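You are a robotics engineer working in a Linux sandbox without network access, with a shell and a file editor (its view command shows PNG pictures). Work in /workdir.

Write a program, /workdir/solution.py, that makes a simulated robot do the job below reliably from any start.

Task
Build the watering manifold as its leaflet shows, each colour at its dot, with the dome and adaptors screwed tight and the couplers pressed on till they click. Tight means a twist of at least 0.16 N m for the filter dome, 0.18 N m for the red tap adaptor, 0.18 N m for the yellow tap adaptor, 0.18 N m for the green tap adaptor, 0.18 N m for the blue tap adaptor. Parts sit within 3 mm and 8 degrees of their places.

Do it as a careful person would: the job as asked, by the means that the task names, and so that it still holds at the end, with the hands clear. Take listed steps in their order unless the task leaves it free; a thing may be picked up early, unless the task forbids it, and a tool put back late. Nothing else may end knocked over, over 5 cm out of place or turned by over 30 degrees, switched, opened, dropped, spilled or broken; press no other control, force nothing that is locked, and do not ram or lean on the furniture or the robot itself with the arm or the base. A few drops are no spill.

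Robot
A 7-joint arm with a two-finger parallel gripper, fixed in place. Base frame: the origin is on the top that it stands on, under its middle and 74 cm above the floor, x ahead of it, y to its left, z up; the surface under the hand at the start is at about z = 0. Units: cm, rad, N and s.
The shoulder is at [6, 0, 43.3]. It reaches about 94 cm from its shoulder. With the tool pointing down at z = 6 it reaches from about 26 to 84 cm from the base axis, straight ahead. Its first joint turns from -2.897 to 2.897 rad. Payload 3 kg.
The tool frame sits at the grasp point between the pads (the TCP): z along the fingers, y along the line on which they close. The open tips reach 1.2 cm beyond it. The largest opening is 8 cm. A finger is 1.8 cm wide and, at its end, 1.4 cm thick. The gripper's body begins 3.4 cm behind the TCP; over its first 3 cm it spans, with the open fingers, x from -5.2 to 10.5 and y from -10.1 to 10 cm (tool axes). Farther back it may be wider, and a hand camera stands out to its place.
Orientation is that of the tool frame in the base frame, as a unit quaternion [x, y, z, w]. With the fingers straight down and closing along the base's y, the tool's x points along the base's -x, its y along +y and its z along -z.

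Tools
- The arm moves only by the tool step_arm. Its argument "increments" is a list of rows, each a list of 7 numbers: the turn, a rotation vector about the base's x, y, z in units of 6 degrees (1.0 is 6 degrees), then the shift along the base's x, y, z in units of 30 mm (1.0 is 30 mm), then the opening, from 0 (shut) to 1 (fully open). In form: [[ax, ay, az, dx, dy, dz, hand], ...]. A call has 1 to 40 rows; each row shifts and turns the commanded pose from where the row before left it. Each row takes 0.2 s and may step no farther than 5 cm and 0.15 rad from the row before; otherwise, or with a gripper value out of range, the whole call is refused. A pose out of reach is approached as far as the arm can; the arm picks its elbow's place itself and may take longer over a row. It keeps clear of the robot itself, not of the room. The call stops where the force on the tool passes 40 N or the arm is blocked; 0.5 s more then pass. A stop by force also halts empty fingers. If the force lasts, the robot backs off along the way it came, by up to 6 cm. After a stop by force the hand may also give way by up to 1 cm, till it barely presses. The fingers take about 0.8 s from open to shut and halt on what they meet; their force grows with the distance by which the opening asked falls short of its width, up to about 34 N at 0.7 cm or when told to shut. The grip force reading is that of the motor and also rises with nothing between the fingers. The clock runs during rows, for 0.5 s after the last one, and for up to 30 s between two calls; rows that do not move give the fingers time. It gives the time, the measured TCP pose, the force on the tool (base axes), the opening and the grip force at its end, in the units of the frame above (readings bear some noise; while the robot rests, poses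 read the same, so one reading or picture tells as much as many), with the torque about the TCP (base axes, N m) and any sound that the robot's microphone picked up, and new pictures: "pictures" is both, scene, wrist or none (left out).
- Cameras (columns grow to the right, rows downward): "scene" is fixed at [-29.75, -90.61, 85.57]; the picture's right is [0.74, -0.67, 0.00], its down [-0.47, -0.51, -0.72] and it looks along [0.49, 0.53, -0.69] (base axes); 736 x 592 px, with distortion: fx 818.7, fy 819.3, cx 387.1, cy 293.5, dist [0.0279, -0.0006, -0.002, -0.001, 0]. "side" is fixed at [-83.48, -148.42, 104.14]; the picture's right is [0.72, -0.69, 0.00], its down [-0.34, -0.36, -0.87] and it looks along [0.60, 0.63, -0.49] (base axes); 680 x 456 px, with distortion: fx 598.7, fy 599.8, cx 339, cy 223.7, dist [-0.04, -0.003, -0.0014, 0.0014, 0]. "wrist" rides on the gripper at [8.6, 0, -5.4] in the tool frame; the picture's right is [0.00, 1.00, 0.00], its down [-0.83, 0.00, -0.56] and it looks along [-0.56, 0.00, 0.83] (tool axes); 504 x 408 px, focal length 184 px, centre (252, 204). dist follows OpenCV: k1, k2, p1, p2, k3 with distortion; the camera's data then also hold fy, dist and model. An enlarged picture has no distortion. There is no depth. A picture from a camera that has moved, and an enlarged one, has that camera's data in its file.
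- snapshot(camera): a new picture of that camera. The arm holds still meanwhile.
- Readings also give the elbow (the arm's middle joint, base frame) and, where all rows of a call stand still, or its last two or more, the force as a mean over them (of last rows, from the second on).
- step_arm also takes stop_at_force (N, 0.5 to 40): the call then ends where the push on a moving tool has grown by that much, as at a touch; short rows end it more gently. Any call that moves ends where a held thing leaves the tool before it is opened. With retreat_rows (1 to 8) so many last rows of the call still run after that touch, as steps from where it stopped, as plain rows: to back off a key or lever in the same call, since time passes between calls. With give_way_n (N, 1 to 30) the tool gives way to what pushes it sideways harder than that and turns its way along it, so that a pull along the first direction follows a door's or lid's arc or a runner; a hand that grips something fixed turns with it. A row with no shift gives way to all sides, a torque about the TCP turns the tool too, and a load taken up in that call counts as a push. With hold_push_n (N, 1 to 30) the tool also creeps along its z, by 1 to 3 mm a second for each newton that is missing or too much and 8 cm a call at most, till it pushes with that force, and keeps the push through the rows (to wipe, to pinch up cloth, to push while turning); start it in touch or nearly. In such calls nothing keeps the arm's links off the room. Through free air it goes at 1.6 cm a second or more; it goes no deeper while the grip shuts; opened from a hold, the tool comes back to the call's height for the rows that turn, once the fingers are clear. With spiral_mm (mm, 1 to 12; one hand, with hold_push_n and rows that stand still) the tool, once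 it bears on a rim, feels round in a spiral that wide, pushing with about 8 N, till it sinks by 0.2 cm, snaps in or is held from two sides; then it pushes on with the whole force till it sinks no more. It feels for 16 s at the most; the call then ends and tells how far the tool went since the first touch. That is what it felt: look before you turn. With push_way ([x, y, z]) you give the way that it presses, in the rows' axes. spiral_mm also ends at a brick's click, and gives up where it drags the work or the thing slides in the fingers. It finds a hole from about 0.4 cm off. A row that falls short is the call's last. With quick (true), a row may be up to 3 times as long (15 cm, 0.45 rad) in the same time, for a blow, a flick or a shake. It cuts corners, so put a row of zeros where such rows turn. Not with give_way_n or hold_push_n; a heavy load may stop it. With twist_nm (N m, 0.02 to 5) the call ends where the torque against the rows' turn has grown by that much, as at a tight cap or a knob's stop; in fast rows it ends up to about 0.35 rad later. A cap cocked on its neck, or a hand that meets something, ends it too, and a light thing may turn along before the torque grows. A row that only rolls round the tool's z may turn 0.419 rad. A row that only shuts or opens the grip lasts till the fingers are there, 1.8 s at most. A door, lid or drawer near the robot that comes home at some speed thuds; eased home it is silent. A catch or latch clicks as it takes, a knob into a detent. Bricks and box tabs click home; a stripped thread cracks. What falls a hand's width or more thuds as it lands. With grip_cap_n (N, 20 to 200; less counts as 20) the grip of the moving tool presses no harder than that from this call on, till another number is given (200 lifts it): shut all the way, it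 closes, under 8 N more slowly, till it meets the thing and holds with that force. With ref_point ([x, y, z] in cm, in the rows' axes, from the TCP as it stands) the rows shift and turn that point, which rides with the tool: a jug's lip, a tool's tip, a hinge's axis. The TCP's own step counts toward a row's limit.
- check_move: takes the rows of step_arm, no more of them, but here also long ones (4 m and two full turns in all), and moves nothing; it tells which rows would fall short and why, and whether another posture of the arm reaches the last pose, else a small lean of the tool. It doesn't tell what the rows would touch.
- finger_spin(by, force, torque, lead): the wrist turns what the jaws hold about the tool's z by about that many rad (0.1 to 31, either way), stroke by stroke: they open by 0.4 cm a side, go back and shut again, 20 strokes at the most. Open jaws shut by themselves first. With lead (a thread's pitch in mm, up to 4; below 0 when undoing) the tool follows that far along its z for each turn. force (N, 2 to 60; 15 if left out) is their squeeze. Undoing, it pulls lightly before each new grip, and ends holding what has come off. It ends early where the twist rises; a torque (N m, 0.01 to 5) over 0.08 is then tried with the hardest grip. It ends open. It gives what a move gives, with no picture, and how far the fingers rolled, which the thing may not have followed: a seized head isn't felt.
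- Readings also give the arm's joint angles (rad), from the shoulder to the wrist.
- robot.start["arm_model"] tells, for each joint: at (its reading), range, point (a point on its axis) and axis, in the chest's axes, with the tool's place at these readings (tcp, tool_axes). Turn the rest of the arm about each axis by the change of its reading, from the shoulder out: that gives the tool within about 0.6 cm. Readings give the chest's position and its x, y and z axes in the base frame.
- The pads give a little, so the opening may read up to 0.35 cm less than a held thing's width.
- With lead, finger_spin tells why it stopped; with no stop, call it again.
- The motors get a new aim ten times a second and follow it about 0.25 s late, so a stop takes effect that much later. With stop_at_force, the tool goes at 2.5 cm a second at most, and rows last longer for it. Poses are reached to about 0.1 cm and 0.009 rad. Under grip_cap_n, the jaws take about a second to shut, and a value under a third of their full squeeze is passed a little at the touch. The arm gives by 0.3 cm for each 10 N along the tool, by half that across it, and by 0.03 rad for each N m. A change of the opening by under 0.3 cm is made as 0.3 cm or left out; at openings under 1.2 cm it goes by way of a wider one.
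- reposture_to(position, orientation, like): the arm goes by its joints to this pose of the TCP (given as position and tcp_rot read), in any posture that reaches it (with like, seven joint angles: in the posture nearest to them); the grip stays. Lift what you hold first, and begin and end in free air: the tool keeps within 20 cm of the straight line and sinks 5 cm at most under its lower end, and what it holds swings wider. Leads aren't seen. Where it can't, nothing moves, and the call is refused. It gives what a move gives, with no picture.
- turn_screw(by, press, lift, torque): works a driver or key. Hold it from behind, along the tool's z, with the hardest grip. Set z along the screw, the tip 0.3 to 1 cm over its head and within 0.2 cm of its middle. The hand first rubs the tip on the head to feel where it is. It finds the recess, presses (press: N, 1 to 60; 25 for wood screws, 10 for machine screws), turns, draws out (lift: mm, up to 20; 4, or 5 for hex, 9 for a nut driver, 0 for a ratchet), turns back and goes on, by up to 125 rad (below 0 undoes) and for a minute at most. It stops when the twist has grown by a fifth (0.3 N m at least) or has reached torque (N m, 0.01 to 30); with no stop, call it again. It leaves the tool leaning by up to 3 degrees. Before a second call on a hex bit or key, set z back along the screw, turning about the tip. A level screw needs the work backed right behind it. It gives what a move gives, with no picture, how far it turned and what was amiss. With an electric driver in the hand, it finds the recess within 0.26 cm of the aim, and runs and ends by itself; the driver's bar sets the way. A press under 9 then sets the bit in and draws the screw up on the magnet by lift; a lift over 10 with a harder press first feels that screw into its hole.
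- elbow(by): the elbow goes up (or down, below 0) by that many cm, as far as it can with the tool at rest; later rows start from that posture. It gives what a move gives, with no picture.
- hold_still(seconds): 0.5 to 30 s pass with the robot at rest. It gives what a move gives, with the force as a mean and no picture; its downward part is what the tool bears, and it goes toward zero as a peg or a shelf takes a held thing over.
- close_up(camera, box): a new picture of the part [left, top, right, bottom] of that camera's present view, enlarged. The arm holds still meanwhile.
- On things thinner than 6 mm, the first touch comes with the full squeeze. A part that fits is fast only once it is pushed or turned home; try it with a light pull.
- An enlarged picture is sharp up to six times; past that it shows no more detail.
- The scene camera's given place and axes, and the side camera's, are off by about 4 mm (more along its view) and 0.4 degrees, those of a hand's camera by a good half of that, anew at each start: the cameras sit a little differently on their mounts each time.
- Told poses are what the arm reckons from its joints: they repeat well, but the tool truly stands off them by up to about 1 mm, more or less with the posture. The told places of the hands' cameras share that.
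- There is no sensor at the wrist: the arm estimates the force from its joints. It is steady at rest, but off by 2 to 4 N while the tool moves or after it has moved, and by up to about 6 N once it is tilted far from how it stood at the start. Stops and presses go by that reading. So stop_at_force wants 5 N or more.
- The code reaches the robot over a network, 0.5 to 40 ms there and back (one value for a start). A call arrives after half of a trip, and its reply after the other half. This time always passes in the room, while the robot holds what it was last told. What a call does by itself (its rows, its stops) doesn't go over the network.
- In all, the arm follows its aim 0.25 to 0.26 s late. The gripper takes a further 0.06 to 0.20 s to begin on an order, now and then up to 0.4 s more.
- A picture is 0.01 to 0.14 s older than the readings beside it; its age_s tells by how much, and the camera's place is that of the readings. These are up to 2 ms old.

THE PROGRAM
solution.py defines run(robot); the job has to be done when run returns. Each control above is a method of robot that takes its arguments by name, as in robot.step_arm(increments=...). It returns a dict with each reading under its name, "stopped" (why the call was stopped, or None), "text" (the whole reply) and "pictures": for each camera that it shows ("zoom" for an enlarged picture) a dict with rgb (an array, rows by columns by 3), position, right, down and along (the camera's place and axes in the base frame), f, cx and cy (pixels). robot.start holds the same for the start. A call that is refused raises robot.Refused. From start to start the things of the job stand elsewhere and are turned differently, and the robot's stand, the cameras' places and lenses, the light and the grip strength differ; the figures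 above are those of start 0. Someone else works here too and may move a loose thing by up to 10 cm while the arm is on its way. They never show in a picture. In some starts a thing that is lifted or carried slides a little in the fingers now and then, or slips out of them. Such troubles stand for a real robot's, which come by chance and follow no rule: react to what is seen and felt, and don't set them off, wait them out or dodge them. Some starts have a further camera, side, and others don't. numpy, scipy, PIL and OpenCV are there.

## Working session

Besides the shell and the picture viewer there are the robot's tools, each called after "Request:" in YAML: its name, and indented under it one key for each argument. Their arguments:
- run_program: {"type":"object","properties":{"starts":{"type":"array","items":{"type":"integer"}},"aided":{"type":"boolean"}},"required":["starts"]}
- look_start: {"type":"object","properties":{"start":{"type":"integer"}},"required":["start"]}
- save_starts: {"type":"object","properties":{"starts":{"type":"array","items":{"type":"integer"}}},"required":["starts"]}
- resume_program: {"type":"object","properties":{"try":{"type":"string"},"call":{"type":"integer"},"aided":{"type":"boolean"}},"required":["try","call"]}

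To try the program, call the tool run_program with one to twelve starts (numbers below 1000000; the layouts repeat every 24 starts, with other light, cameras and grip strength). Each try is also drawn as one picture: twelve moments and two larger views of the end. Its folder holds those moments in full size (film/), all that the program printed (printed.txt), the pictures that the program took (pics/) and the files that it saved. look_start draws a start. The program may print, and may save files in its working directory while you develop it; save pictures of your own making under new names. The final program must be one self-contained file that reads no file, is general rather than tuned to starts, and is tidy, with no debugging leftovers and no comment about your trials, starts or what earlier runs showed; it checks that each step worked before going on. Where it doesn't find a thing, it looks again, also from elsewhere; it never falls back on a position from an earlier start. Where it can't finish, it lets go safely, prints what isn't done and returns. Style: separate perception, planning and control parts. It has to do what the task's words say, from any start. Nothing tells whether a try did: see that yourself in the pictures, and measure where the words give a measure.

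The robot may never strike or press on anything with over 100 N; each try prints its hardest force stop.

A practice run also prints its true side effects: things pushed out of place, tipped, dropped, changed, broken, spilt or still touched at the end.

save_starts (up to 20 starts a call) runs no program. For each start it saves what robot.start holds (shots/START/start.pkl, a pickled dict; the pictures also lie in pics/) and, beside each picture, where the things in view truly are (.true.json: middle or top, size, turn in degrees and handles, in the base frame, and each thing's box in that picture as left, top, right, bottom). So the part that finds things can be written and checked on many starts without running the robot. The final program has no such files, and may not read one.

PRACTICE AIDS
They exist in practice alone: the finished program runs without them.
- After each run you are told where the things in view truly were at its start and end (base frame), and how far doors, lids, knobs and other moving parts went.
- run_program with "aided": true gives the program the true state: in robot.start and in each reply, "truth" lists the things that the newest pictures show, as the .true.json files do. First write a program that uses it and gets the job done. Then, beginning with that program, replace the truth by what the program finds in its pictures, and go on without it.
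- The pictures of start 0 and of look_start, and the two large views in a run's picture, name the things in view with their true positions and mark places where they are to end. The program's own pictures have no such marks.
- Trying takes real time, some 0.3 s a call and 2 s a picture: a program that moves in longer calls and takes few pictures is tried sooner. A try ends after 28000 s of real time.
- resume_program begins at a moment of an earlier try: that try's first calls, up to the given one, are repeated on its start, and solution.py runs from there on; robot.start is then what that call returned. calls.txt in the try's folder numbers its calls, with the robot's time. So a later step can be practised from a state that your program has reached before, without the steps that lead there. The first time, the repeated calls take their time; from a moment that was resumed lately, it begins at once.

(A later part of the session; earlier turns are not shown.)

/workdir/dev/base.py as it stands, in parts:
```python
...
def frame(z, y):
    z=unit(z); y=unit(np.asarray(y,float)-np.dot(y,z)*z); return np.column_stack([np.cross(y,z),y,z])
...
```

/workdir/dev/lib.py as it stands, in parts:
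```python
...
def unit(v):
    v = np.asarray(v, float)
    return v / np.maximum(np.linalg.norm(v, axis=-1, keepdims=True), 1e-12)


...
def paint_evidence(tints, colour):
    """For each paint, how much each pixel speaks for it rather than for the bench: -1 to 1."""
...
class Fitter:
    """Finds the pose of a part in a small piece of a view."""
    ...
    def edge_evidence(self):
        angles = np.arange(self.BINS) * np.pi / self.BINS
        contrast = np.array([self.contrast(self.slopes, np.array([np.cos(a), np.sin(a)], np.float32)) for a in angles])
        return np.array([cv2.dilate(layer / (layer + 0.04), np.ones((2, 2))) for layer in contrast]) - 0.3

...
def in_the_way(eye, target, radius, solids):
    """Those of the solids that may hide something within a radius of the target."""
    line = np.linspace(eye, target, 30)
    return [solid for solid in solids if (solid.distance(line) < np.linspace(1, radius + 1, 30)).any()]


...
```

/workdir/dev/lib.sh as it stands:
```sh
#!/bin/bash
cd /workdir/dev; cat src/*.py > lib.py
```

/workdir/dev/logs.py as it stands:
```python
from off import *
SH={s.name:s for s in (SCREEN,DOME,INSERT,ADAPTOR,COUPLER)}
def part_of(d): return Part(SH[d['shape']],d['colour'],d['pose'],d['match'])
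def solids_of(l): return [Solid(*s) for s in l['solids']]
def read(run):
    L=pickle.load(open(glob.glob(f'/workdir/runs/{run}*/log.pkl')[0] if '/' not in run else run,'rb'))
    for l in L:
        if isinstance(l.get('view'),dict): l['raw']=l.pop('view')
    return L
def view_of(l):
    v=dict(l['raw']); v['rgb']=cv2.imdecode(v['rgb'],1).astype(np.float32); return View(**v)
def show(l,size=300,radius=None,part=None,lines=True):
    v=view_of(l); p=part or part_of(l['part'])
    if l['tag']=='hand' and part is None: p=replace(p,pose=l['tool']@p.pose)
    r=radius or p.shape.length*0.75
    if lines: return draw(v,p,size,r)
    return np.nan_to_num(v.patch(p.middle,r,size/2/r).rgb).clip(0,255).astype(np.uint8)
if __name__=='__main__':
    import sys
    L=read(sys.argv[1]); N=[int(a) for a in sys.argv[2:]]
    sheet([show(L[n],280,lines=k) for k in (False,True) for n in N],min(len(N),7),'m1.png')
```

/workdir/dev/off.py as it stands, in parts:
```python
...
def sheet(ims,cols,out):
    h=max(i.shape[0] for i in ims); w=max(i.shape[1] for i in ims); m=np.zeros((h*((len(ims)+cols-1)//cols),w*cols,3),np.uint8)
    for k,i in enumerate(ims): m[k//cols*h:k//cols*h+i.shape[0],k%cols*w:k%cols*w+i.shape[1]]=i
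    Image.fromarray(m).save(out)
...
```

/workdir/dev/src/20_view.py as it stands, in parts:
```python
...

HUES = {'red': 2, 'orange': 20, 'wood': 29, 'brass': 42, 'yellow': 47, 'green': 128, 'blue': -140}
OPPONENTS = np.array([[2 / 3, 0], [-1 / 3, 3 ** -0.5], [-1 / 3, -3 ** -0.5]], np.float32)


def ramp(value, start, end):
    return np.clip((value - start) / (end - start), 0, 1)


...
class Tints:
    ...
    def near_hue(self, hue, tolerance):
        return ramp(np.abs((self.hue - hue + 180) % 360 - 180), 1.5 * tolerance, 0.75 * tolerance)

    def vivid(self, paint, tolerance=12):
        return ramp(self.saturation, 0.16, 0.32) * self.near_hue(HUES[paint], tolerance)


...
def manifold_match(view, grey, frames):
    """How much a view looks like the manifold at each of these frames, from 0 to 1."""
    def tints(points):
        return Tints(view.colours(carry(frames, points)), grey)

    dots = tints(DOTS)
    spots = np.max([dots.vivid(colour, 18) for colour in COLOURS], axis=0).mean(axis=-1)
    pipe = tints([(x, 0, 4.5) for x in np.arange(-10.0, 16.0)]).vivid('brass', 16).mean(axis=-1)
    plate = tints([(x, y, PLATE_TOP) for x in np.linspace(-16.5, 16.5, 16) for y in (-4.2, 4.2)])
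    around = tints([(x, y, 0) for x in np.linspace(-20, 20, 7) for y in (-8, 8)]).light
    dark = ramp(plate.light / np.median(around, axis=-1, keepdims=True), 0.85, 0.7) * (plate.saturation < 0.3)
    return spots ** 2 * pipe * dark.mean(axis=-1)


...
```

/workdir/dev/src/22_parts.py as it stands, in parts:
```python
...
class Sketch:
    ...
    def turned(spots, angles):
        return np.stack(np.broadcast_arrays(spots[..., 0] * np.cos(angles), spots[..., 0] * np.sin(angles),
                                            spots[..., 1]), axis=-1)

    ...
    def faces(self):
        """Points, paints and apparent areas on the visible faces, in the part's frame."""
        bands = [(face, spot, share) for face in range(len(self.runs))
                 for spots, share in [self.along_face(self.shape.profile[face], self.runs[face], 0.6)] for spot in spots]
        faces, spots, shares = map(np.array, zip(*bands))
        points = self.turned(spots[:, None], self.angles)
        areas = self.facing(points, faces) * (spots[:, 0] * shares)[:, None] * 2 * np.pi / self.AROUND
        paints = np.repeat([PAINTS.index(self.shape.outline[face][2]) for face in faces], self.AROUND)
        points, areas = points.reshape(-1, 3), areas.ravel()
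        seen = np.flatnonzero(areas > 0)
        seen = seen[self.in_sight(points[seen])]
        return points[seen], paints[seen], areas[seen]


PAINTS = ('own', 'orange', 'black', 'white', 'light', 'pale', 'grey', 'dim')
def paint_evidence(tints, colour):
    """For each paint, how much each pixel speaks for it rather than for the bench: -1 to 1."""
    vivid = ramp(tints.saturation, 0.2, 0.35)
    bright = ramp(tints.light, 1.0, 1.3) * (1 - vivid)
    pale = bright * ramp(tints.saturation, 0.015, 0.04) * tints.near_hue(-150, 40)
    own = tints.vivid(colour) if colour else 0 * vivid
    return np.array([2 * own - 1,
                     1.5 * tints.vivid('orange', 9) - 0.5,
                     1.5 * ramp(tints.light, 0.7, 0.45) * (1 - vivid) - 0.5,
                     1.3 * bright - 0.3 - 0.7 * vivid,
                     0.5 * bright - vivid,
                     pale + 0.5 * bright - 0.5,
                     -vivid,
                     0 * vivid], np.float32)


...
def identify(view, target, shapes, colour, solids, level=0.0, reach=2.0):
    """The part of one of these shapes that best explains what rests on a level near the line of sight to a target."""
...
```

```bash
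cd /workdir; cat runs/013_start0/printed.txt | cut -c1-1100 | tail -32; tail -22 runs/013_start0/calls.txt; ls -la --time-style=full-iso runs/019_start0 runs/019_start13 | cut -c20-
```

```text
time_s: 133.4; position: [38.48, -18.87, 11.67]; tcp_rot: [0.998, 0.07, 0.0, 0.0]; force: [-1.4, 0.1, -0.3]; mean force: [-1.26, -0.17, -0.05]; wrist_torque: [-0.07, -0.08, 0.23]; width: 7.3; grasp_force: 0.0; joint angles: [0.103, 0.412, -0.414, 2.656, 1.005, 0.192, 1.726]; elbow: [25.8, -1.31, 69.21]; chest position: [-0.0, 0.03, 43.3]; chest axes: [[1.0, 0.0, 0.0], [0.0, 1.0, 0.0], [0.0, 0.0, 1.0]]; stops so far: 1, the hardest at 40 N; fingers rolled: 3.002; strokes: 2
['stopped', 'time_s', 'position', 'tcp_rot', 'force', 'mean force', 'wrist_torque', 'width', 'grasp_force', 'joint angles', 'elbow', 'chest position', 'chest axes', 'stops so far', 'fingers rolled', 'strokes', 'truth', 'pictures']
   T watering manifold [39.4, -32.3, 3.8] yaw -86.0 tilt 0 [0.0, 7.5]
   T filter dome [38.5, -18.9, 10.0] yaw -127.0 tilt 0 [6.8, 13.2]
time_s: 158.2; position: [38.46, -18.85, 11.58]; tcp_rot: [0.99, 0.139, -0.001, -0.001]; force: [-1.1, 0.7, -0.6]; mean force: [-1.05, 0.81, -0.6]; wrist_torque: [-0.06, -0.06, 0.0]; width: 7.3; grasp_force: 0.1; joint angles: [0.094, 0.415, -0.407, 2.655, 0.995, 0.192, 1.595]; elbow: [25.88, -1.39, 69.11]; chest position: [-0.0, 0.03, 43.3]; chest axes: [[1.0, 0.0, 0.0], [0.0, 1.0, 0.0], [0.0, 0.0, 1.0]]; stops so far: 1, the hardest at 40 N; fingers rolled: 3.002; strokes: 3

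   T watering manifold [39.4, -32.3, 3.8] yaw -86.0 tilt 0 [0.0, 7.5]
   T filter dome [38.5, -18.9, 9.9] yaw 61.0 tilt 0 [6.7, 13.1]
time_s: 183.4; position: [38.42, -18.89, 11.49]; tcp_rot: [0.979, 0.205, 0.002, 0.0]; force: [-1.0, 0.9, 0.9]; mean force: [-1.03, 0.83, 0.93]; wrist_torque: [-0.11, -0.12, 0.03]; width: 7.3; grasp_force: 0.0; joint angles: [0.052, 0.412, -0.368, 2.656, 1.002, 0.175, 1.447]; elbow: [25.81, -1.89, 69.2]; chest position: [-0.0, 0.03, 43.3]; chest axes: [[1.0, 0.0, 0.0], [0.0, 1.0, 0.0], [0.0, 0.0, 1.0]]; stops so far: 1, the hardest at 40 N; fingers rolled: 3.002; strokes: 3

   T watering manifold [39.4, -32.3, 3.8] yaw -86.0 tilt 0 [0.0, 7.5]
   T filter dome [38.5, -18.9, 9.8] yaw -111.0 tilt 0 [6.6, 13.0]
time_s: 208.5; position: [38.44, -18.87, 11.44]; tcp_rot: [0.962, 0.273, 0.004, 0.001]; force: [-1.6, 0.3, 0.6]; mean force: [-1.32, 0.18, 0.79]; wrist_torque: [-0.11, -0.07, 0.06]; width: 7.3; grasp_force: 0.1; joint angles: [0.023, 0.408, -0.339, 2.658, 0.991, 0.162, 1.312]; elbow: [25.8, -2.31, 69.19]; chest position: [-0.0, 0.03, 43.3]; chest axes: [[1.0, 0.0, 0.0], [0.0, 1.0, 0.0], [0.0, 0.0, 1.0]]; stops so far: 1, the hardest at 40 N; fingers rolled: 3.002; strokes: 3

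   T watering manifold [39.4, -32.3, 3.8] yaw -86.0 tilt 0 [0.0, 7.5]
   T filter dome [38.4, -18.9, 9.7] yaw 76.0 tilt 0 [6.5, 12.9]
time_s: 233.1; position: [38.46, -18.87, 11.28]; tcp_rot: [0.942, 0.336, 0.008, 0.006]; force: [-2.0, 0.2, -0.3]; mean force: [-2.05, 0.36, -0.32]; wrist_torque: [0.0, -0.13, 0.0]; width: 7.3; grasp_force: 0.1; joint angles: [-0.017, 0.41, -0.295, 2.656, 1.025, 0.136, 1.148]; elbow: [25.82, -2.71, 69.11]; chest position: [-0.0, 0.03, 43.3]; chest axes: [[1.0, 0.0, 0.0], [0.0, 1.0, 0.0], [0.0, 0.0, 1.0]]; stops so far: 1, the hardest at 40 N; fingers rolled: 3.002; strokes: 3

   T watering manifold [39.4, -32.3, 3.8] yaw -86.0 tilt 0 [0.0, 7.5]
   T filter dome [38.4, -18.9, 9.6] yaw -96.0 tilt 0 [6.4, 12.8]
time_s: 257.8; position: [38.47, -18.87, 11.12]; tcp_rot: [0.917, 0.399, 0.008, 0.012]; force: [-0.1, 0.1, 0.2]; mean force: [-0.25, -0.01, 0.28]; wrist_torque: [0.12, 0.09, 0.05]; width: 7.3; grasp_force: 0.0; joint angles: [-0.054, 0.414, -0.255, 2.656, 1.031, 0.11, 1.005]; elbow: [25.89, -3.2, 68.99]; chest position: [-0.0, 0.03, 43.3]; chest axes: [[1.0, 0.0, 0.0], [0.0, 1.0, 0.0], [0.0, 0.0, 1.0]]; stops so far: 1, the hardest at 40 N; fingers rolled: 3.002; strokes: 3

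   T watering manifold [39.4, -32.3, 3.8] yaw -86.0 tilt 0 [0.0, 7.5]
   T filter dome [38.4, -18.9, 9.5] yaw 91.0 tilt 0 [6.3, 12.7]
time_s: 272.5; position: [38.49, -18.83, 11.07]; tcp_rot: [0.839, 0.544, 0.004, 0.01]; force: [-0.7, 0.6, -0.2]; mean force: [-0.74, 0.79, -0.14]; wrist_torque: [-0.07, -0.01, 0.11]; width: 7.22; grasp_force: 0.0; joint angles: [-0.108, 0.407, -0.215, 2.667, 0.942, 0.098, 0.749]; elbow: [25.58, -3.9, 69.19]; chest position: [-0.0, 0.03, 43.3]; chest axes: [[1.0, 0.0, 0.0], [0.0, 1.0, 0.0], [0.0, 0.0, 1.0]]; stops so far: 1, the hardest at 40 N; fingers rolled: 0.541; strokes: 2; stopped: the twist at the wrist rose to the torque asked for

   T watering manifold [39.4, -32.3, 3.8] yaw -86.0 tilt 0 [0.0, 7.5]
   T filter dome [38.4, -18.9, 9.5] yaw 53.0 tilt 0 [6.3, 12.7]
time_s: 285.6; position: [38.53, -18.74, 11.07]; tcp_rot: [0.865, 0.502, 0.002, 0.007]; force: [-1.6, 0.4, -1.0]; mean force: [-1.28, 0.46, -0.89]; wrist_torque: [0.02, -0.09, -0.02]; width: 7.11; grasp_force: 0.1; joint angles: [-0.068, 0.41, -0.25, 2.663, 0.948, 0.115, 0.85]; elbow: [25.8, -3.41, 69.1]; chest position: [-0.0, 0.03, 43.3]; chest axes: [[1.0, 0.0, 0.0], [0.0, 1.0, 0.0], [0.0, 0.0, 1.0]]; stops so far: 1, the hardest at 40 N; fingers rolled: 0.035; strokes: 2; stopped: the twist at the wrist rose to the torque asked for

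   T watering manifold [39.4, -32.3, 3.8] yaw -86.0 tilt 0 [0.0, 7.5]
   T filter dome [38.4, -18.9, 9.5] yaw 48.0 tilt 0 [6.3, 12.7]
99 119.8 s step_arm
100 119.8 s close_up
101 124.4 s step_arm
102 125.3 s step_arm
103 125.3 s snapshot
104 133.4 s finger_spin
105 133.4 s snapshot
106 158.2 s finger_spin
107 158.2 s snapshot
108 183.4 s finger_spin
109 183.4 s snapshot
110 208.5 s finger_spin
111 208.5 s snapshot
112 233.1 s finger_spin
113 233.1 s snapshot
114 257.8 s finger_spin
115 257.8 s snapshot
116 272.5 s finger_spin
117 272.6 s snapshot
118 285.6 s finger_spin
119 285.6 s snapshot
120 285.6 s close_up


 agent     4096 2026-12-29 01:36:36.861059785 +0000 .
 agent     4096 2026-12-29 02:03:57.441119747 +0000 ..
 agent     1545 1970-01-01 00:00:00.000000000 +0000 calls.txt
 agent     4096 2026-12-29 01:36:36.849059784 +0000 film
 agent  1340652 1970-01-01 00:00:00.000000000 +0000 film.png
 agent 17312704 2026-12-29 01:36:32.281059617 +0000 log.pkl
 agent     4096 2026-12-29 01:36:32.254218124 +0000 pics
 agent        9 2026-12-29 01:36:09.713058793 +0000 printed.txt
 agent    53303 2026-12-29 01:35:48.687318911 +0000 solution.py



 agent     4096 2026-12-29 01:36:46.745060146 +0000 .
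 agent     4096 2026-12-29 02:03:57.441119747 +0000 ..
 agent     1591 1970-01-01 00:00:00.000000000 +0000 calls.txt
 agent     4096 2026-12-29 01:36:46.733060146 +0000 film
 agent  1405078 1970-01-01 00:00:00.000000000 +0000 film.png
 agent 17312699 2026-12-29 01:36:41.733059963 +0000 log.pkl
 agent     4096 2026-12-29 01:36:41.717553480 +0000 pics
 agent        9 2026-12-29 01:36:13.469058930 +0000 printed.txt
 agent    53303 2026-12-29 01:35:48.994750643 +0000 solution.py
```

```bash
cd /workdir; for r in 014 015; do echo == $r; cat runs/${r}_start0/printed.txt | cut -c1-170 | tail -75; done
```

```text
== 014
back : time_s: 261.4; position: [38.41, -18.85, 11.13]; force: [-1.9, -0.3, 0.2]; wrist_torque: [0.06, -0.16, 0.03]; width: 6.0; grasp_force: 0.0; stops so far: 1, the ha
[-0.37  0.38 -0.03  2.72  0.54  0.02 -0.13]
free 131.6 [0.0, -0.16, 0.04]
free 129.9 [-0.09, -0.09, 0.08]
free 127.7 [-0.02, -0.01, 0.08]
free 126.2 [0.01, -0.02, 0.11]
shut : time_s: 265.8; position: [38.51, -18.94, 11.13]; force: [1.4, -2.9, -0.7]; mean force: [0.45, -2.0, -0.73]; wrist_torque: [0.06, 0.1, 0.09]; width: 4.73; grasp_for
0 aim 123.8 124.0 [-0.05, 0.09, 0.04] [1.2, -1.9, -1.2] 4.73 [] []
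1 aim 121.5 121.4 [-0.12, -0.01, 0.15] [0.7, -1.6, -1.3] 4.73 [-86.0, 86.0] []
2 aim 119.2 119.5 [-0.06, 0.02, 0.15] [0.4, -2.3, -1.1] 4.71 [] []
3 aim 116.9 116.9 [-0.11, 0.02, 0.06] [1.5, -2.0, -0.9] 4.71 [-86.0, 82.0] []
4 aim 114.6 114.7 [-0.22, 0.0, 0.09] [3.9, -0.4, 0.4] 4.71 [] []
5 aim 112.3 112.6 [-0.17, 0.1, 0.09] [3.9, -1.1, -0.3] 4.71 [-86.0, 77.0] []
6 aim 110.0 110.4 [-0.28, 0.35, 0.15] [3.9, -1.4, 1.1] 4.71 [] []
7 aim 107.8 108.1 [-0.47, 0.69, 0.1] [3.1, 0.7, 1.7] 4.71 [-86.0, 73.0] []
8 aim 105.5 105.7 [-0.06, 0.08, -0.04] [0.0, -2.7, 4.3] 4.71 [] []
9 aim 103.2 103.6 [-0.45, 0.52, 0.21] [3.8, 3.7, 1.3] 4.71 [-86.0, 69.0] []
10 aim 100.9 101.0 [-0.2, 0.2, -0.06] [1.5, -1.4, 3.9] 4.71 [] []
11 aim 98.6 98.8 [-0.32, 0.39, 0.2] [1.6, -1.1, 1.8] 4.71 [-86.0, 64.0] []
12 aim 96.3 97.0 [-0.04, 0.57, 0.27] [2.7, -0.9, 0.3] 4.71 [] []
13 aim 94.0 94.6 [-0.25, 0.22, 0.29] [-0.1, -1.3, 0.9] 4.71 [-86.0, 60.0] []
14 aim 91.7 92.3 [-0.07, 0.12, 0.19] [2.3, -1.6, 1.0] 4.71 [] []
15 aim 89.4 90.2 [-0.15, 0.28, 0.3] [-1.0, -3.2, 0.8] 4.71 [-86.0, 55.0] []
16 aim 87.1 87.9 [0.08, 0.74, 0.28] [0.0, -3.7, 1.9] 4.71 [] []
17 aim 84.8 85.2 [-0.01, 0.73, 0.33] [0.2, -2.9, 1.9] 4.71 [-86.0, 51.0] []
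18 aim 82.5 83.1 [-0.28, 0.19, 0.34] [-0.1, -1.6, 0.5] 4.71 [] []
19 aim 80.3 80.9 [-0.35, 0.38, 0.28] [1.5, -0.4, 2.8] 4.71 [-86.0, 46.0] []
20 aim 78.0 79.0 [-0.29, 0.22, 0.64] [-1.8, -2.0, 0.9] 4.71 [] []
21 aim 75.7 77.8 [-0.26, 0.46, 1.13] [1.3, -0.4, 1.4] 4.71 [-86.0, 45.0] []
22 aim 73.4 75.5 [-0.35, 0.06, 0.81] [2.0, 2.7, 0.5] 4.75 [] []
23 aim 71.1 72.9 [-0.32, 0.12, 0.92] [0.6, 6.3, 2.1] 4.79 [-86.0, 45.0] []
24 aim 68.8 70.7 [-0.13, 0.02, 0.8] [3.3, 8.1, 0.7] 4.79 [] []
25 aim 66.5 68.6 [-0.33, 0.18, 0.85] [4.4, 8.6, 1.4] 4.81 [-86.0, 45.0] []
26 aim 64.2 66.3 [-0.23, 0.16, 0.85] [5.4, 10.2, 1.8] 4.79 [] []
27 aim 61.9 64.0 [-0.1, 0.17, 0.75] [5.7, 9.1, 1.0] 4.79 [-86.0, 45.0] []
28 aim 59.6 61.3 [-0.27, 0.26, 0.75] [6.9, 10.3, 2.1] 4.77 [] []
29 aim 57.3 59.0 [-0.15, 0.05, 0.64] [8.5, 12.5, 0.3] 4.73 [-86.0, 45.0] []
30 aim 55.1 56.7 [-0.13, 0.34, 0.72] [8.0, 9.9, 4.8] 4.71 [] []
31 aim 52.8 55.2 [-0.04, 0.36, 1.06] [6.5, 7.6, 0.8] 4.71 [-86.0, 45.0] []
32 aim 50.5 52.9 [-0.13, 0.23, 1.0] [4.2, 6.0, 1.5] 4.75 [] []
33 aim 48.2 50.6 [-0.13, 0.29, 0.98] [6.0, 8.3, 1.3] 4.77 [-86.0, 45.0] []
34 aim 45.9 48.3 [-0.08, 0.29, 0.96] [7.9, 10.6, 4.1] 4.79 [] []
35 aim 43.6 45.8 [-0.06, 0.19, 0.87] [9.5, 9.4, 3.4] 4.79 [-86.0, 45.0] []
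   T watering manifold [39.4, -32.3, 3.8] yaw -86.0 tilt 0 [0.0, 7.5]
   T filter dome [38.4, -18.9, 9.5] yaw 45.0 tilt 0 [6.3, 12.7]
== 015
-30 0.3 clear 0.3455771365940059 -0.5033320996790813 cost inf
-34 0.3 clear 0.3226329264032515 -0.026869440626633434 cost inf
46 0.3 clear 0.29143465626518505 -1.3961582363228437 cost inf
50 0.3 clear 0.29374893031908655 -0.6559777958764066 cost inf
54 0.3 clear 0.2144808402541436 0.09519354162144467 cost inf
Traceback (most recent call last):
  File "solution.py", line 474, in run
    t=e.stand('yellow tap',(10.1,-31.7,1.6),-35,5.0,1.6,1.6,(22,-30),(-30,-34,46,50,54))
  File "solution.py", line 466, in stand
    _,G,T=best
    ^^^^^
TypeError: cannot unpack non-iterable NoneType object
```

```bash
cd /workdir; for r in 016 017; do echo == $r; cat runs/${r}_start0/printed.txt | cut -c1-170 | tail -70; done; sed -n 185,215p runs/020_start0/calls.txt | tr '\n' ';'
```

```text
== 016
-36 0.45 clear 0.30248844330895963 0.6381452645664005 cost 0.5598243618591152
54 0.3 clear 0.33814526456640337 0.4524884433089582 cost 0.8163766924906467
goto 2 t 11.6 cost 0.9 [-1.36  0.55  0.11  2.43 -0.6   0.8  -3.23] dq 0.02 err [0.01 0.01 0.01]
at grasp : time_s: 311.4; position: [9.99, -31.72, 2.53]; force: [-3.0, 2.9, 20.3]; wrist_torque: [-1.5, -1.96, -0.08]; width: 5.28; grasp_force: 0.1
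shut : time_s: 313.1; position: [9.94, -31.73, 2.55]; force: [-2.5, 4.4, 21.6]; mean force: [-2.53, 4.34, 20.95]; wrist_torque: [-1.38, -1.87, 0.09]; width: 3.12; grasp_f
lifted : time_s: 314.6; position: [9.84, -31.52, 11.03]; force: [-0.6, 0.9, 1.2]; wrist_torque: [-0.11, -0.06, -0.22]; width: 3.12; grasp_force: 34.1
   T yellow tap adaptor [9.8, -31.5, 10.1] yaw -42.0 tilt 94 [8.3, 11.9]
goto 2 t 10.7 cost 0.6 [-1.3   0.72  0.07  2.17  0.25  1.17  0.13] dq 0.03 err [0.   0.   0.05]
set : time_s: 328.1; position: [22.02, -30.53, 3.34]; force: [1.1, 1.3, 0.6]; wrist_torque: [-0.28, 0.14, -0.11]; width: 3.12; grasp_force: 33.9; stopped in row 12: the f
[ 22.   -30.45   2.2 ]
   T yellow tap adaptor [22.0, -29.6, 3.4] yaw -90.0 tilt 5 [0.7, 6.0]
   T yellow tap adaptor [22.2, -29.1, 2.5] yaw -90.0 tilt 0 [0.0, 5.0]
goto 3 t 4.5 cost 0.8 [-1.14  0.43 -0.12  2.76 -0.9  -0.06 -0.35] dq 0.02 err [0.   0.02 0.  ]
at grasp : time_s: 338.5; position: [22.16, -29.1, 2.2]; force: [0.6, 2.0, 0.6]; wrist_torque: [-0.12, 0.08, 0.12]; width: 4.9; grasp_force: 0.1
shut : time_s: 339.4; position: [22.16, -29.13, 2.25]; force: [0.1, 1.8, 0.6]; mean force: [0.24, 1.84, 0.82]; wrist_torque: [-0.09, -0.03, 0.0]; width: 3.14; grasp_force
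lifted : time_s: 340.9; position: [22.12, -29.19, 11.16]; force: [-1.0, 1.7, -0.3]; wrist_torque: [-0.11, -0.04, 0.13]; width: 3.14; grasp_force: 34.6
   T yellow tap adaptor [22.2, -29.2, 11.4] yaw -90.0 tilt 0 [8.9, 13.9]
goto 2 t 4.7 cost 0.2 [-0.93  0.42  0.12  2.46 -0.19  0.26 -0.71] dq 0.02 err [ 0.01 -0.05  0.04]
above : time_s: 346.6; position: [39.45, -32.88, 13.02]; force: [-1.5, 1.3, 0.6]; mean force: [-1.52, 1.28, 0.61]; wrist_torque: [-0.34, -0.13, 0.12]; width: 3.14; grasp_
down : time_s: 349.5; position: [39.4, -32.85, 9.21]; force: [-1.4, 0.8, -0.3]; wrist_torque: [0.01, -0.12, 0.21]; width: 3.14; grasp_force: 33.6; stopped in row 12: the 
rest : time_s: 350.4; position: [39.4, -32.85, 9.21]; force: [-1.1, 0.5, -0.4]; mean force: [-1.13, 0.54, -0.55]; wrist_torque: [-0.01, -0.13, 0.22]; width: 3.14; grasp_f
   T yellow tap adaptor [39.4, -32.8, 9.4] yaw -86.0 tilt 0 [6.9, 11.9]
0 t 357.3 139.1 z 9.14 tq 0.05 [-0.03, -0.05, 0.03] [-3.6, -0.1, -0.1] 3.14 None [(-177.0, [6.9, 11.9])]
1 t 365.4 139.0 z 9.06 tq 0.01 [-0.01, -0.08, 0.14] [-3.9, -1.5, 1.0] 3.12 None [(93.0, [6.8, 11.8])]
2 t 373.4 138.9 z 8.97 tq 0.06 [0.02, -0.08, 0.08] [-3.8, -0.6, -0.9] 3.12 None [(2.0, [6.8, 11.8])]
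3 t 381.2 139.0 z 8.9 tq 0.11 [-0.04, -0.09, 0.0] [-4.4, -1.1, -1.5] 3.12 None [(-88.0, [6.8, 11.8])]
4 t 389.0 138.8 z 8.77 tq 0.07 [0.05, -0.25, -0.06] [-5.8, 1.2, 0.3] 3.12 None [(-178.0, [6.7, 11.7])]
5 t 397.7 138.9 z 8.75 tq -0.03 [-0.05, -0.11, 0.01] [-5.3, -1.2, -0.5] 3.12 None [(92.0, [6.7, 11.7])]
6 t 406.0 138.2 z 8.62 tq 0.13 [-0.07, -0.03, 0.03] [-4.7, -1.8, -0.6] 3.14 None [(1.0, [6.6, 11.6])]
7 t 415.0 139.1 z 8.81 tq 0.01 [-0.23, -0.02, -0.03] [-0.8, -5.0, 1.0] 3.12 None [(-89.0, [6.6, 11.6])]
8 t 423.1 139.1 z 8.67 tq 0.12 [-0.15, -0.12, 0.03] [-0.8, -6.6, 0.5] 3.12 None [(180.0, [6.5, 11.5])]
9 t 431.7 139.1 z 8.56 tq 0.03 [0.06, 0.07, 0.09] [1.4, -7.2, 0.9] 3.12 None [(89.0, [6.5, 11.5])]
10 t 440.4 139.1 z 8.49 tq 0.05 [-0.1, 0.04, -0.04] [1.2, -7.3, 1.4] 3.12 None [(-1.0, [6.4, 11.4])]
11 t 449.7 141.2 z 8.44 tq 0.04 [0.06, -0.21, -0.13] [0.3, 0.6, 0.5] 3.12 stopped in row 8: the torque grew by the amount asked; the commanded pose is now the measured on
[-0.71  0.56 -0.04  2.41  0.12  0.17 -0.18]
== 017
[ 39.46 -32.84   8.7 ] [ 39.46 -32.79   8.72]
[ 39.46 -32.84   8.7 ] [ 39.55 -32.8    8.69]
[ 39.46 -32.84   8.7 ] [ 39.46 -32.84   8.71]
[ 39.46 -32.84   8.7 ] [ 39.51 -32.82   8.73]
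[ 39.46 -32.84   8.7 ] [ 39.44 -32.82   8.74]
shut : time_s: 460.5; position: [39.44, -32.82, 8.74]; force: [-0.6, 0.6, -0.3]; mean force: [-0.51, 0.55, -0.4]; wrist_torque: [-0.02, -0.1, 0.04]; width: 3.08; grasp_fo
0 aim -168.7 -168.6 [-0.05, 0.01, 0.13] [-0.6, 1.7, -0.5] 3.08 [] []
1 aim -171.6 -171.5 [-0.09, 0.0, 0.09] [-0.7, 0.7, 0.2] 3.08 [-86.0, -53.0] []
2 aim -174.4 -174.5 [-0.21, -0.03, 0.12] [-0.5, 1.6, 0.4] 3.08 [] []
3 aim -177.3 -177.1 [-0.24, -0.05, 0.06] [-0.6, 1.7, 0.1] 3.08 [-86.0, -58.0] []
4 aim 179.8 179.8 [-0.09, -0.2, 0.03] [-1.3, 1.5, 0.2] 3.08 [] []
5 aim 177.0 177.1 [-0.07, -0.2, 0.1] [-1.2, 1.8, 0.6] 3.08 [-86.0, -64.0] []
6 aim 174.1 174.0 [-0.16, -0.17, 0.03] [-0.9, 1.6, 0.8] 3.08 [] []
7 aim 171.2 171.1 [-0.23, -0.2, 0.03] [-1.3, 1.1, 0.5] 3.08 [-86.0, -70.0] []
8 aim 168.4 168.6 [-0.12, -0.11, 0.11] [-1.0, 1.1, 0.5] 3.08 [] []
9 aim 165.5 165.8 [0.1, -0.22, 0.04] [-0.6, 1.6, 0.5] 3.08 [-86.0, -75.0] []
10 aim 162.7 162.8 [-0.04, -0.06, -0.01] [-0.5, 0.9, 0.1] 3.08 [] []
11 aim 159.8 160.0 [-0.03, 0.07, 0.07] [-1.5, -0.1, 0.4] 3.08 [-86.0, -81.0] []
12 aim 156.9 157.0 [0.0, -0.16, 0.22] [-0.4, 0.8, -0.1] 3.08 [] []
13 aim 154.1 154.5 [-0.12, 0.09, 0.11] [-2.1, -0.2, 0.8] 3.08 [-86.0, -86.0] []
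14 aim 151.2 151.5 [0.25, -0.13, 0.23] [-2.2, 0.5, 0.8] 3.08 [] []
15 aim 148.3 148.9 [0.26, -0.22, 0.23] [-1.2, 0.2, 0.8] 3.08 [-86.0, -91.0] []
16 aim 145.5 146.2 [0.1, -0.12, 0.43] [-0.4, 0.7, 0.6] 3.08 [] []
17 aim 142.6 143.5 [-0.13, -0.12, 0.42] [-2.1, -0.5, 1.1] 3.1 [-86.0, -94.0] []
18 aim 139.7 140.7 [0.01, -0.04, 0.42] [-1.9, -1.1, 0.2] 3.1 [] []
19 aim 136.9 137.7 [-0.11, 0.1, 0.25] [-1.4, -0.3, 0.6] 3.12 [-86.0, -95.0] []
20 aim 134.0 134.8 [0.22, -0.28, 0.31] [-1.6, 0.4, 0.7] 3.12 [] []
21 aim 131.1 132.0 [0.13, -0.31, 0.52] [-0.8, 0.3, 0.8] 3.14 [-86.0, -95.0] []
22 aim 128.3 128.9 [-0.12, -0.19, 0.44] [-0.6, 0.9, 0.7] 3.14 [] []
23 aim 125.4 125.9 [-0.08, -0.04, 0.07] [-1.5, 0.0, 1.8] 3.14 [-86.0, -96.0] []
24 aim 122.5 123.1 [-0.15, 0.0, 0.26] [0.2, 1.3, 1.2] 3.12 [] []
25 aim 119.7 120.0 [-0.37, 0.23, 0.16] [-0.8, 1.3, 1.7] 3.12 [-86.0, -96.0] []
[ 39.46 -32.84   8.7 ] [ 39.45 -32.87   8.69]
goto 2 t 4.0 cost 0.3 [-1.34  0.72 -0.01  1.94  0.02  0.48 -1.37] dq 0.01 err [0.03 0.03 0.02]
at grasp : time_s: 490.7; position: [18.97, -59.57, 3.74]; force: [-1.9, 1.3, 0.7]; wrist_torque: [-0.15, -0.12, 0.28]; width: 5.02; grasp_force: 0.0
shut : time_s: 491.9; position: [18.97, -59.56, 3.73]; force: [-1.9, 1.5, 0.6]; mean force: [-1.75, 1.45, 0.65]; wrist_torque: [-0.15, -0.11, 0.28]; width: 2.58; grasp_fo
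lifted : time_s: 493.4; position: [18.95, -59.51, 12.76]; force: [-0.8, 1.1, -0.4]; wrist_torque: [-0.12, 0.0, -0.03]; width: 2.58; grasp_force: 33.3
   T red hose coupler [19.0, -59.5, 12.0] yaw 155.0 tilt 0 [9.0, 15.0]
goto 2 t 4.3 cost 0.2 [-0.81  0.3   0.03  2.49 -0.02  0.35 -0.83] dq 0.01 err [-0.   -0.02  0.05]
above : time_s: 499.4; position: [39.46, -32.88, 17.04]; force: [-0.2, 1.1, -1.4]; mean force: [-0.27, 0.96, -1.37]; wrist_torque: [-0.16, -0.09, -0.06]; width: 2.58; gra
down : time_s: 502.3; position: [39.45, -32.87, 12.99]; force: [-1.0, 1.8, 3.7]; wrist_torque: [-0.04, 0.02, 0.11]; width: 2.58; grasp_force: 33.5; stopped in row 12: the
   T red hose coupler [39.5, -32.9, 12.3] yaw 159.0 tilt 1 [9.2, 15.3]
push : time_s: 503.1; position: [39.47, -32.84, 13.0]; force: [-1.9, 0.5, 2.4]; wrist_torque: [-0.05, 0.03, 0.09]; width: 2.58; grasp_force: 33.9
push : time_s: 503.8; position: [39.47, -32.85, 12.99]; force: [-1.7, 1.8, 5.0]; wrist_torque: [-0.02, 0.0, 0.09]; width: 2.58; grasp_force: 34.1
   T red hose coupler [39.5, -32.9, 12.3] yaw 159.0 tilt 1 [9.2, 15.3]
push : time_s: 504.6; position: [39.47, -32.87, 12.98]; force: [-3.4, 3.2, 10.6]; wrist_torque: [0.04, 0.03, 0.07]; width: 2.58; grasp_force: 33.9
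push : time_s: 505.3; position: [39.47, -32.87, 12.98]; force: [-3.9, 4.1, 13.2]; wrist_torque: [0.04, 0.04, 0.08]; width: 2.58; grasp_force: 33.3
   T red hose coupler [39.5, -32.9, 12.2] yaw 159.0 tilt 1 [9.2, 15.3]
push : time_s: 506.0; position: [39.47, -32.87, 12.97]; force: [-4.6, 4.8, 15.4]; wrist_torque: [0.05, 0.07, 0.08]; width: 2.58; grasp_force: 34.4
push : time_s: 506.8; position: [39.47, -32.87, 12.97]; force: [-5.6, 5.9, 18.2]; wrist_torque: [0.07, 0.09, 0.06]; width: 2.58; grasp_force: 34.0
   T red hose coupler [39.5, -32.9, 12.2] yaw 159.0 tilt 1 [9.2, 15.3]
push : time_s: 507.5; position: [39.47, -32.87, 12.96]; force: [-6.0, 6.5, 21.0]; wrist_torque: [0.1, 0.13, 0.08]; width: 2.58; grasp_force: 34.2
push : time_s: 508.2; position: [39.41, -32.85, 12.86]; force: [-8.5, 7.6, 22.6]; wrist_torque: [0.05, -0.09, 0.08]; width: 2.58; grasp_force: 34.4; heard: snap
   T red hose coupler [39.4, -32.8, 12.1] yaw 159.0 tilt 0 [9.1, 15.2]
push : time_s: 509.0; position: [39.41, -32.85, 12.86]; force: [-8.3, 7.7, 26.5]; wrist_torque: [0.13, -0.03, 0.07]; width: 2.58; grasp_force: 33.7
push : time_s: 509.7; position: [39.41, -32.85, 12.86]; force: [-8.6, 8.3, 28.8]; wrist_torque: [0.15, 0.0, 0.06]; width: 2.58; grasp_force: 34.1
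   T red hose coupler [39.4, -32.8, 12.1] yaw 159.0 tilt 0 [9.1, 15.2]
push : time_s: 510.5; position: [39.42, -32.85, 12.81]; force: [-9.1, 8.6, 30.2]; wrist_torque: [0.11, -0.01, 0.1]; width: 2.58; grasp_force: 33.5
push : time_s: 511.2; position: [39.46, -32.86, 12.8]; force: [-9.9, 9.7, 33.0]; wrist_torque: [0.1, 0.02, 0.15]; width: 2.58; grasp_force: 34.1
   T red hose coupler [39.4, -32.8, 12.1] yaw 159.0 tilt 0 [9.1, 15.2]
push : time_s: 512.2; position: [39.44, -32.84, 12.8]; force: [-1.1, 1.0, 0.3]; wrist_torque: [-0.07, -0.06, 0.1]; width: 2.58; grasp_force: 34.2; stopped in row 1: the f
   T red hose coupler [39.4, -32.8, 12.1] yaw 159.0 tilt 0 [9.1, 15.1]
   T yellow tap adaptor [39.4, -32.8, 8.9] yaw -96.0 tilt 0 [6.4, 11.4]
185 254.1 s step_arm;186 254.8 s step_arm;187 255.5 s step_arm;188 256.3 s step_arm;189 257.0 s step_arm;190 257.7 s step_arm;191 258.4 s step_arm;192 259.1 s step_arm;193 259.9 s step_arm;194 260.6 s step_arm;195 261.3 s step_arm;196 262.0 s step_arm;197 262.8 s step_arm;198 263.5 s step_arm;199 264.2 s step_arm;200 264.9 s step_arm;201 265.6 s step_arm;202 266.4 s step_arm;203 267.1 s step_arm;204 267.8 s step_arm;205 268.5 s step_arm;206 269.3 s step_arm;207 270.0 s step_arm;208 270.7 s step_arm;209 271.4 s step_arm;210 272.3 s step_arm;211 273.0 s step_arm;212 273.7 s step_arm;213 274.5 s step_arm;214 275.2 s step_arm;215 275.9 s step_arm;
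```

```bash
cd /workdir/dev; ./lib.sh; cat truths.py | head -30; python3 - <<'E'
from logs import *
L=read('020')
N=[6,8,12,13,15,27,36,39,42,43,44,45,48,37,40,46,49,38,41,7,14]
sheet([show(L[n],220,radius=2.6,lines=False) for n in N],7,'m1.png')
E
```

```text
import json,glob,pickle,numpy as np
def things(s):
    out=[]
    for f in sorted(glob.glob(f'/workdir/shots/{s}/pics/*.true.json')):
        for t in json.load(open(f))['things']:
            if not any(o['name']==t['name'] and o['centre']==t['centre'] for o in out): out.append(t)
    return out
def start(s): return pickle.load(open(f'/workdir/shots/{s}/start.pkl','rb'))
```

View /workdir/dev/m1.png

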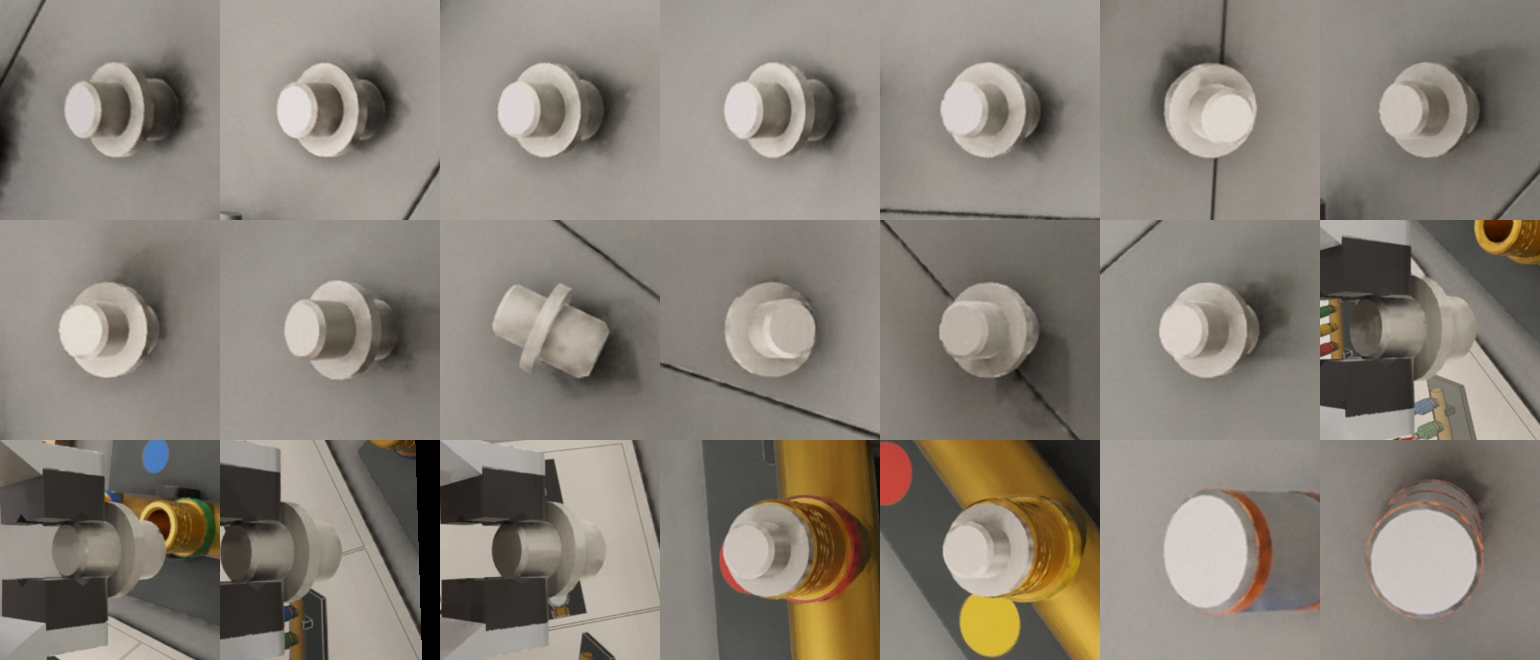

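```bash
cd /workdir/dev; python3 - <<'E'
from logs import *
L=read('020')
N=[71,74,87,91,89,60,94]
rows=[show(L[n],220,radius=4.2,lines=False) for n in N]+[show(L[n],220,radius=4.2) for n in N]
for n in N:
    l=L[n]; p=part_of(l['part']); f=Fitter(view_of(l),p.middle,4.2,220/8.4,l.get('grey'),in_the_way(view_of(l).eye,p.middle,5,solids_of(l)))
    e=paint_evidence(f.tints,p.colour)
    rows.append((np.stack([e[0],e[6],f.edge_evidence.max(axis=0)],-1)*127+127).clip(0,255).astype(np.uint8))
sheet(rows,7,'m1.png')
E
```

```text
(no output)
```

View /workdir/dev/m1.png

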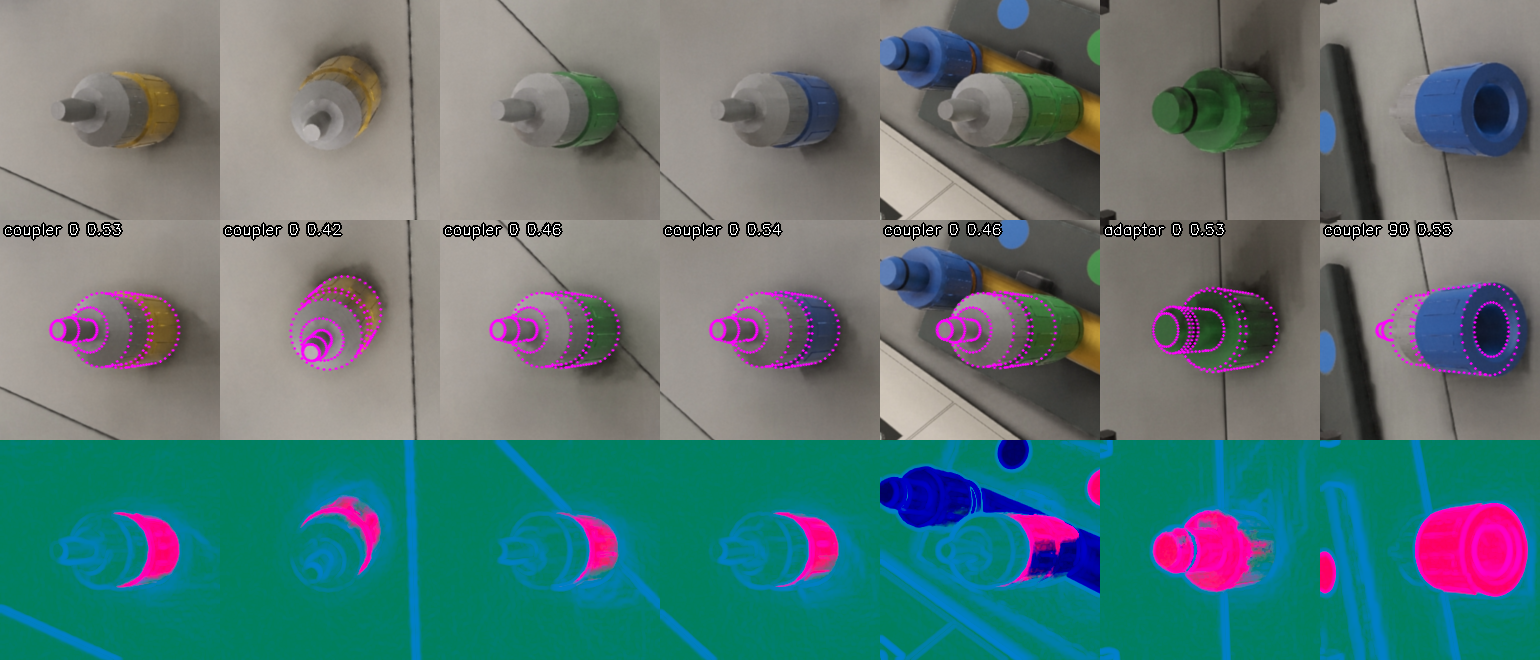

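```bash
cd /workdir/dev; python3 - <<'E'
import re
def sub(f,a,b,n=1):
    s=open(f).read(); assert s.count(a)>=1,(f,a); open(f,'w').write(s.replace(a,b) if n==0 else s.replace(a,b,n))
sub('src/20_view.py',"""'blue': -140}
""","""'blue': -140}
HUE_SPREADS = {'red': 12, 'orange': 9, 'brass': 16, 'yellow': 12, 'green': 36, 'blue': 24}
""")
sub('src/20_view.py',"""    def vivid(self, paint, tolerance=12):
        return ramp(self.saturation, 0.16, 0.32) * self.near_hue(HUES[paint], tolerance)""","""    def vivid(self, paint, tolerance=None):
        return ramp(self.saturation, 0.16, 0.32) * self.near_hue(HUES[paint], tolerance or HUE_SPREADS[paint])""")
sub('src/20_view.py',"vivid('brass', 16)","vivid('brass')")
sub('src/22_parts.py',"vivid('orange', 9)","vivid('orange')")
sub('src/22_parts.py',"""        points, areas = points.reshape(-1, 3), areas.ravel()
""","""        shaded = (self.turned(self.normals[faces, None], self.angles) @ self.frame[2, :3]).ravel() < 0.6
        paints[shaded & (paints == PAINTS.index('white'))] = PAINTS.index('grey')
        points, areas = points.reshape(-1, 3), areas.ravel()
""")
E
cat > ev.py <<'E'
# re-run identify on logged views and compare with the truth
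from logs import *
import sys
def truth_for(l,p):
    T=[t for t in l['truth'] if any(s in t['name'] for s in l['shapes']) and (l['colour'] or '') in t['name']]
    v=l['raw']; eye=v['camera'][:3,3]; d=unit(l['target']-eye)
    def off(t):
        r=np.array(t['centre'])-eye; return np.linalg.norm(r-(r@d)*d)
    t=min(T,key=off,default=None)
    return t if t and off(t)<4.2 else None
def one(job):
    run,n,l=job
    t0=time.time(); p=identify(view_of(l),l['target'],[SH[s] for s in l['shapes']],l['colour'],solids_of(l),l['level']); dt=time.time()-t0
    t=truth_for(l,p); d=np.linalg.norm(l['raw']['camera'][:3,3]-l['target'])
    if t is None: return ('false',p.shape.name,p.match,f'{run} #{n} nothing there: {p.colour} {p.shape.name} t{np.degrees(p.tilt):.0f} m{p.match:.2f} d{d:.0f}',dt)
    e=np.linalg.norm(p.middle-t['centre']); ok=p.shape.name in t['name'] and abs(np.degrees(p.tilt)-t['tilt'])<12 and e<0.45
    return ('good' if ok else 'wrong',t['name'].split()[-1],p.match,f"{run} #{n} {t['name']} tilt {t['tilt']:.0f}: got {p.shape.name} t{np.degrees(p.tilt):.0f} m{p.match:.2f} err {e:.2f} d{d:.0f}",dt)
if __name__=='__main__':
    from multiprocessing import Pool
    only=sys.argv[1]; jobs=[]
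    for pat in sys.argv[2:]:
        for f in sorted(glob.glob(f'/workdir/runs/{pat}*/log.pkl')):
            jobs+=[(f.split('/')[3],n,l) for n,l in enumerate(read(f)) if l['tag']=='identify' and (only=='all' or only in ' '.join(l['shapes']))]
    with Pool(2) as P: R=P.map(one,jobs,4)
    for k in sorted({r[1] for r in R if r[0]=='good'}):
        m=np.array([r[2] for r in R if r[0]=='good' and r[1]==k]); print(k,len(m),np.percentile(m,[0,5,25,50,100]))
    for r in R:
        if r[0]=='wrong' or r[0]=='false' and r[2]>0.25 or r[0]=='good' and r[2]<0.45: print(r[0],r[3])
    print('false',sum(r[0]=='false' for r in R),'mean time %.2f'%np.mean([r[4] for r in R]))
E
./lib.sh; export OMP_NUM_THREADS=1 OPENBLAS_NUM_THREADS=1; time python3 ev.py all 020
```

```text
adaptor 12 [0.53 0.59 0.77 0.82 0.87]
coupler 24 [0.4  0.42 0.56 0.65 0.78]
dome 3 [0.62 0.64 0.7  0.78 0.82]
insert 13 [0.55 0.57 0.61 0.63 0.7 ]
screen 2 [0.48 0.49 0.52 0.57 0.67]
wrong 020_start0 #7 filter screen tilt 0: got flow insert t180 m0.38 err 4.35 d44
wrong 020_start0 #21 green hose coupler tilt 90: got hose coupler t90 m0.13 err 5.32 d49
false 020_start0 #26 nothing there: red hose coupler t90 m0.26 d52
good 020_start0 #74 yellow hose coupler tilt 0: got hose coupler t0 m0.42 err 0.14 d28
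good 020_start0 #76 yellow hose coupler tilt 0: got hose coupler t0 m0.40 err 0.14 d29
false 6 mean time 1.57
real	0m49.912s
user	1m36.515s
sys	0m0.666s
```

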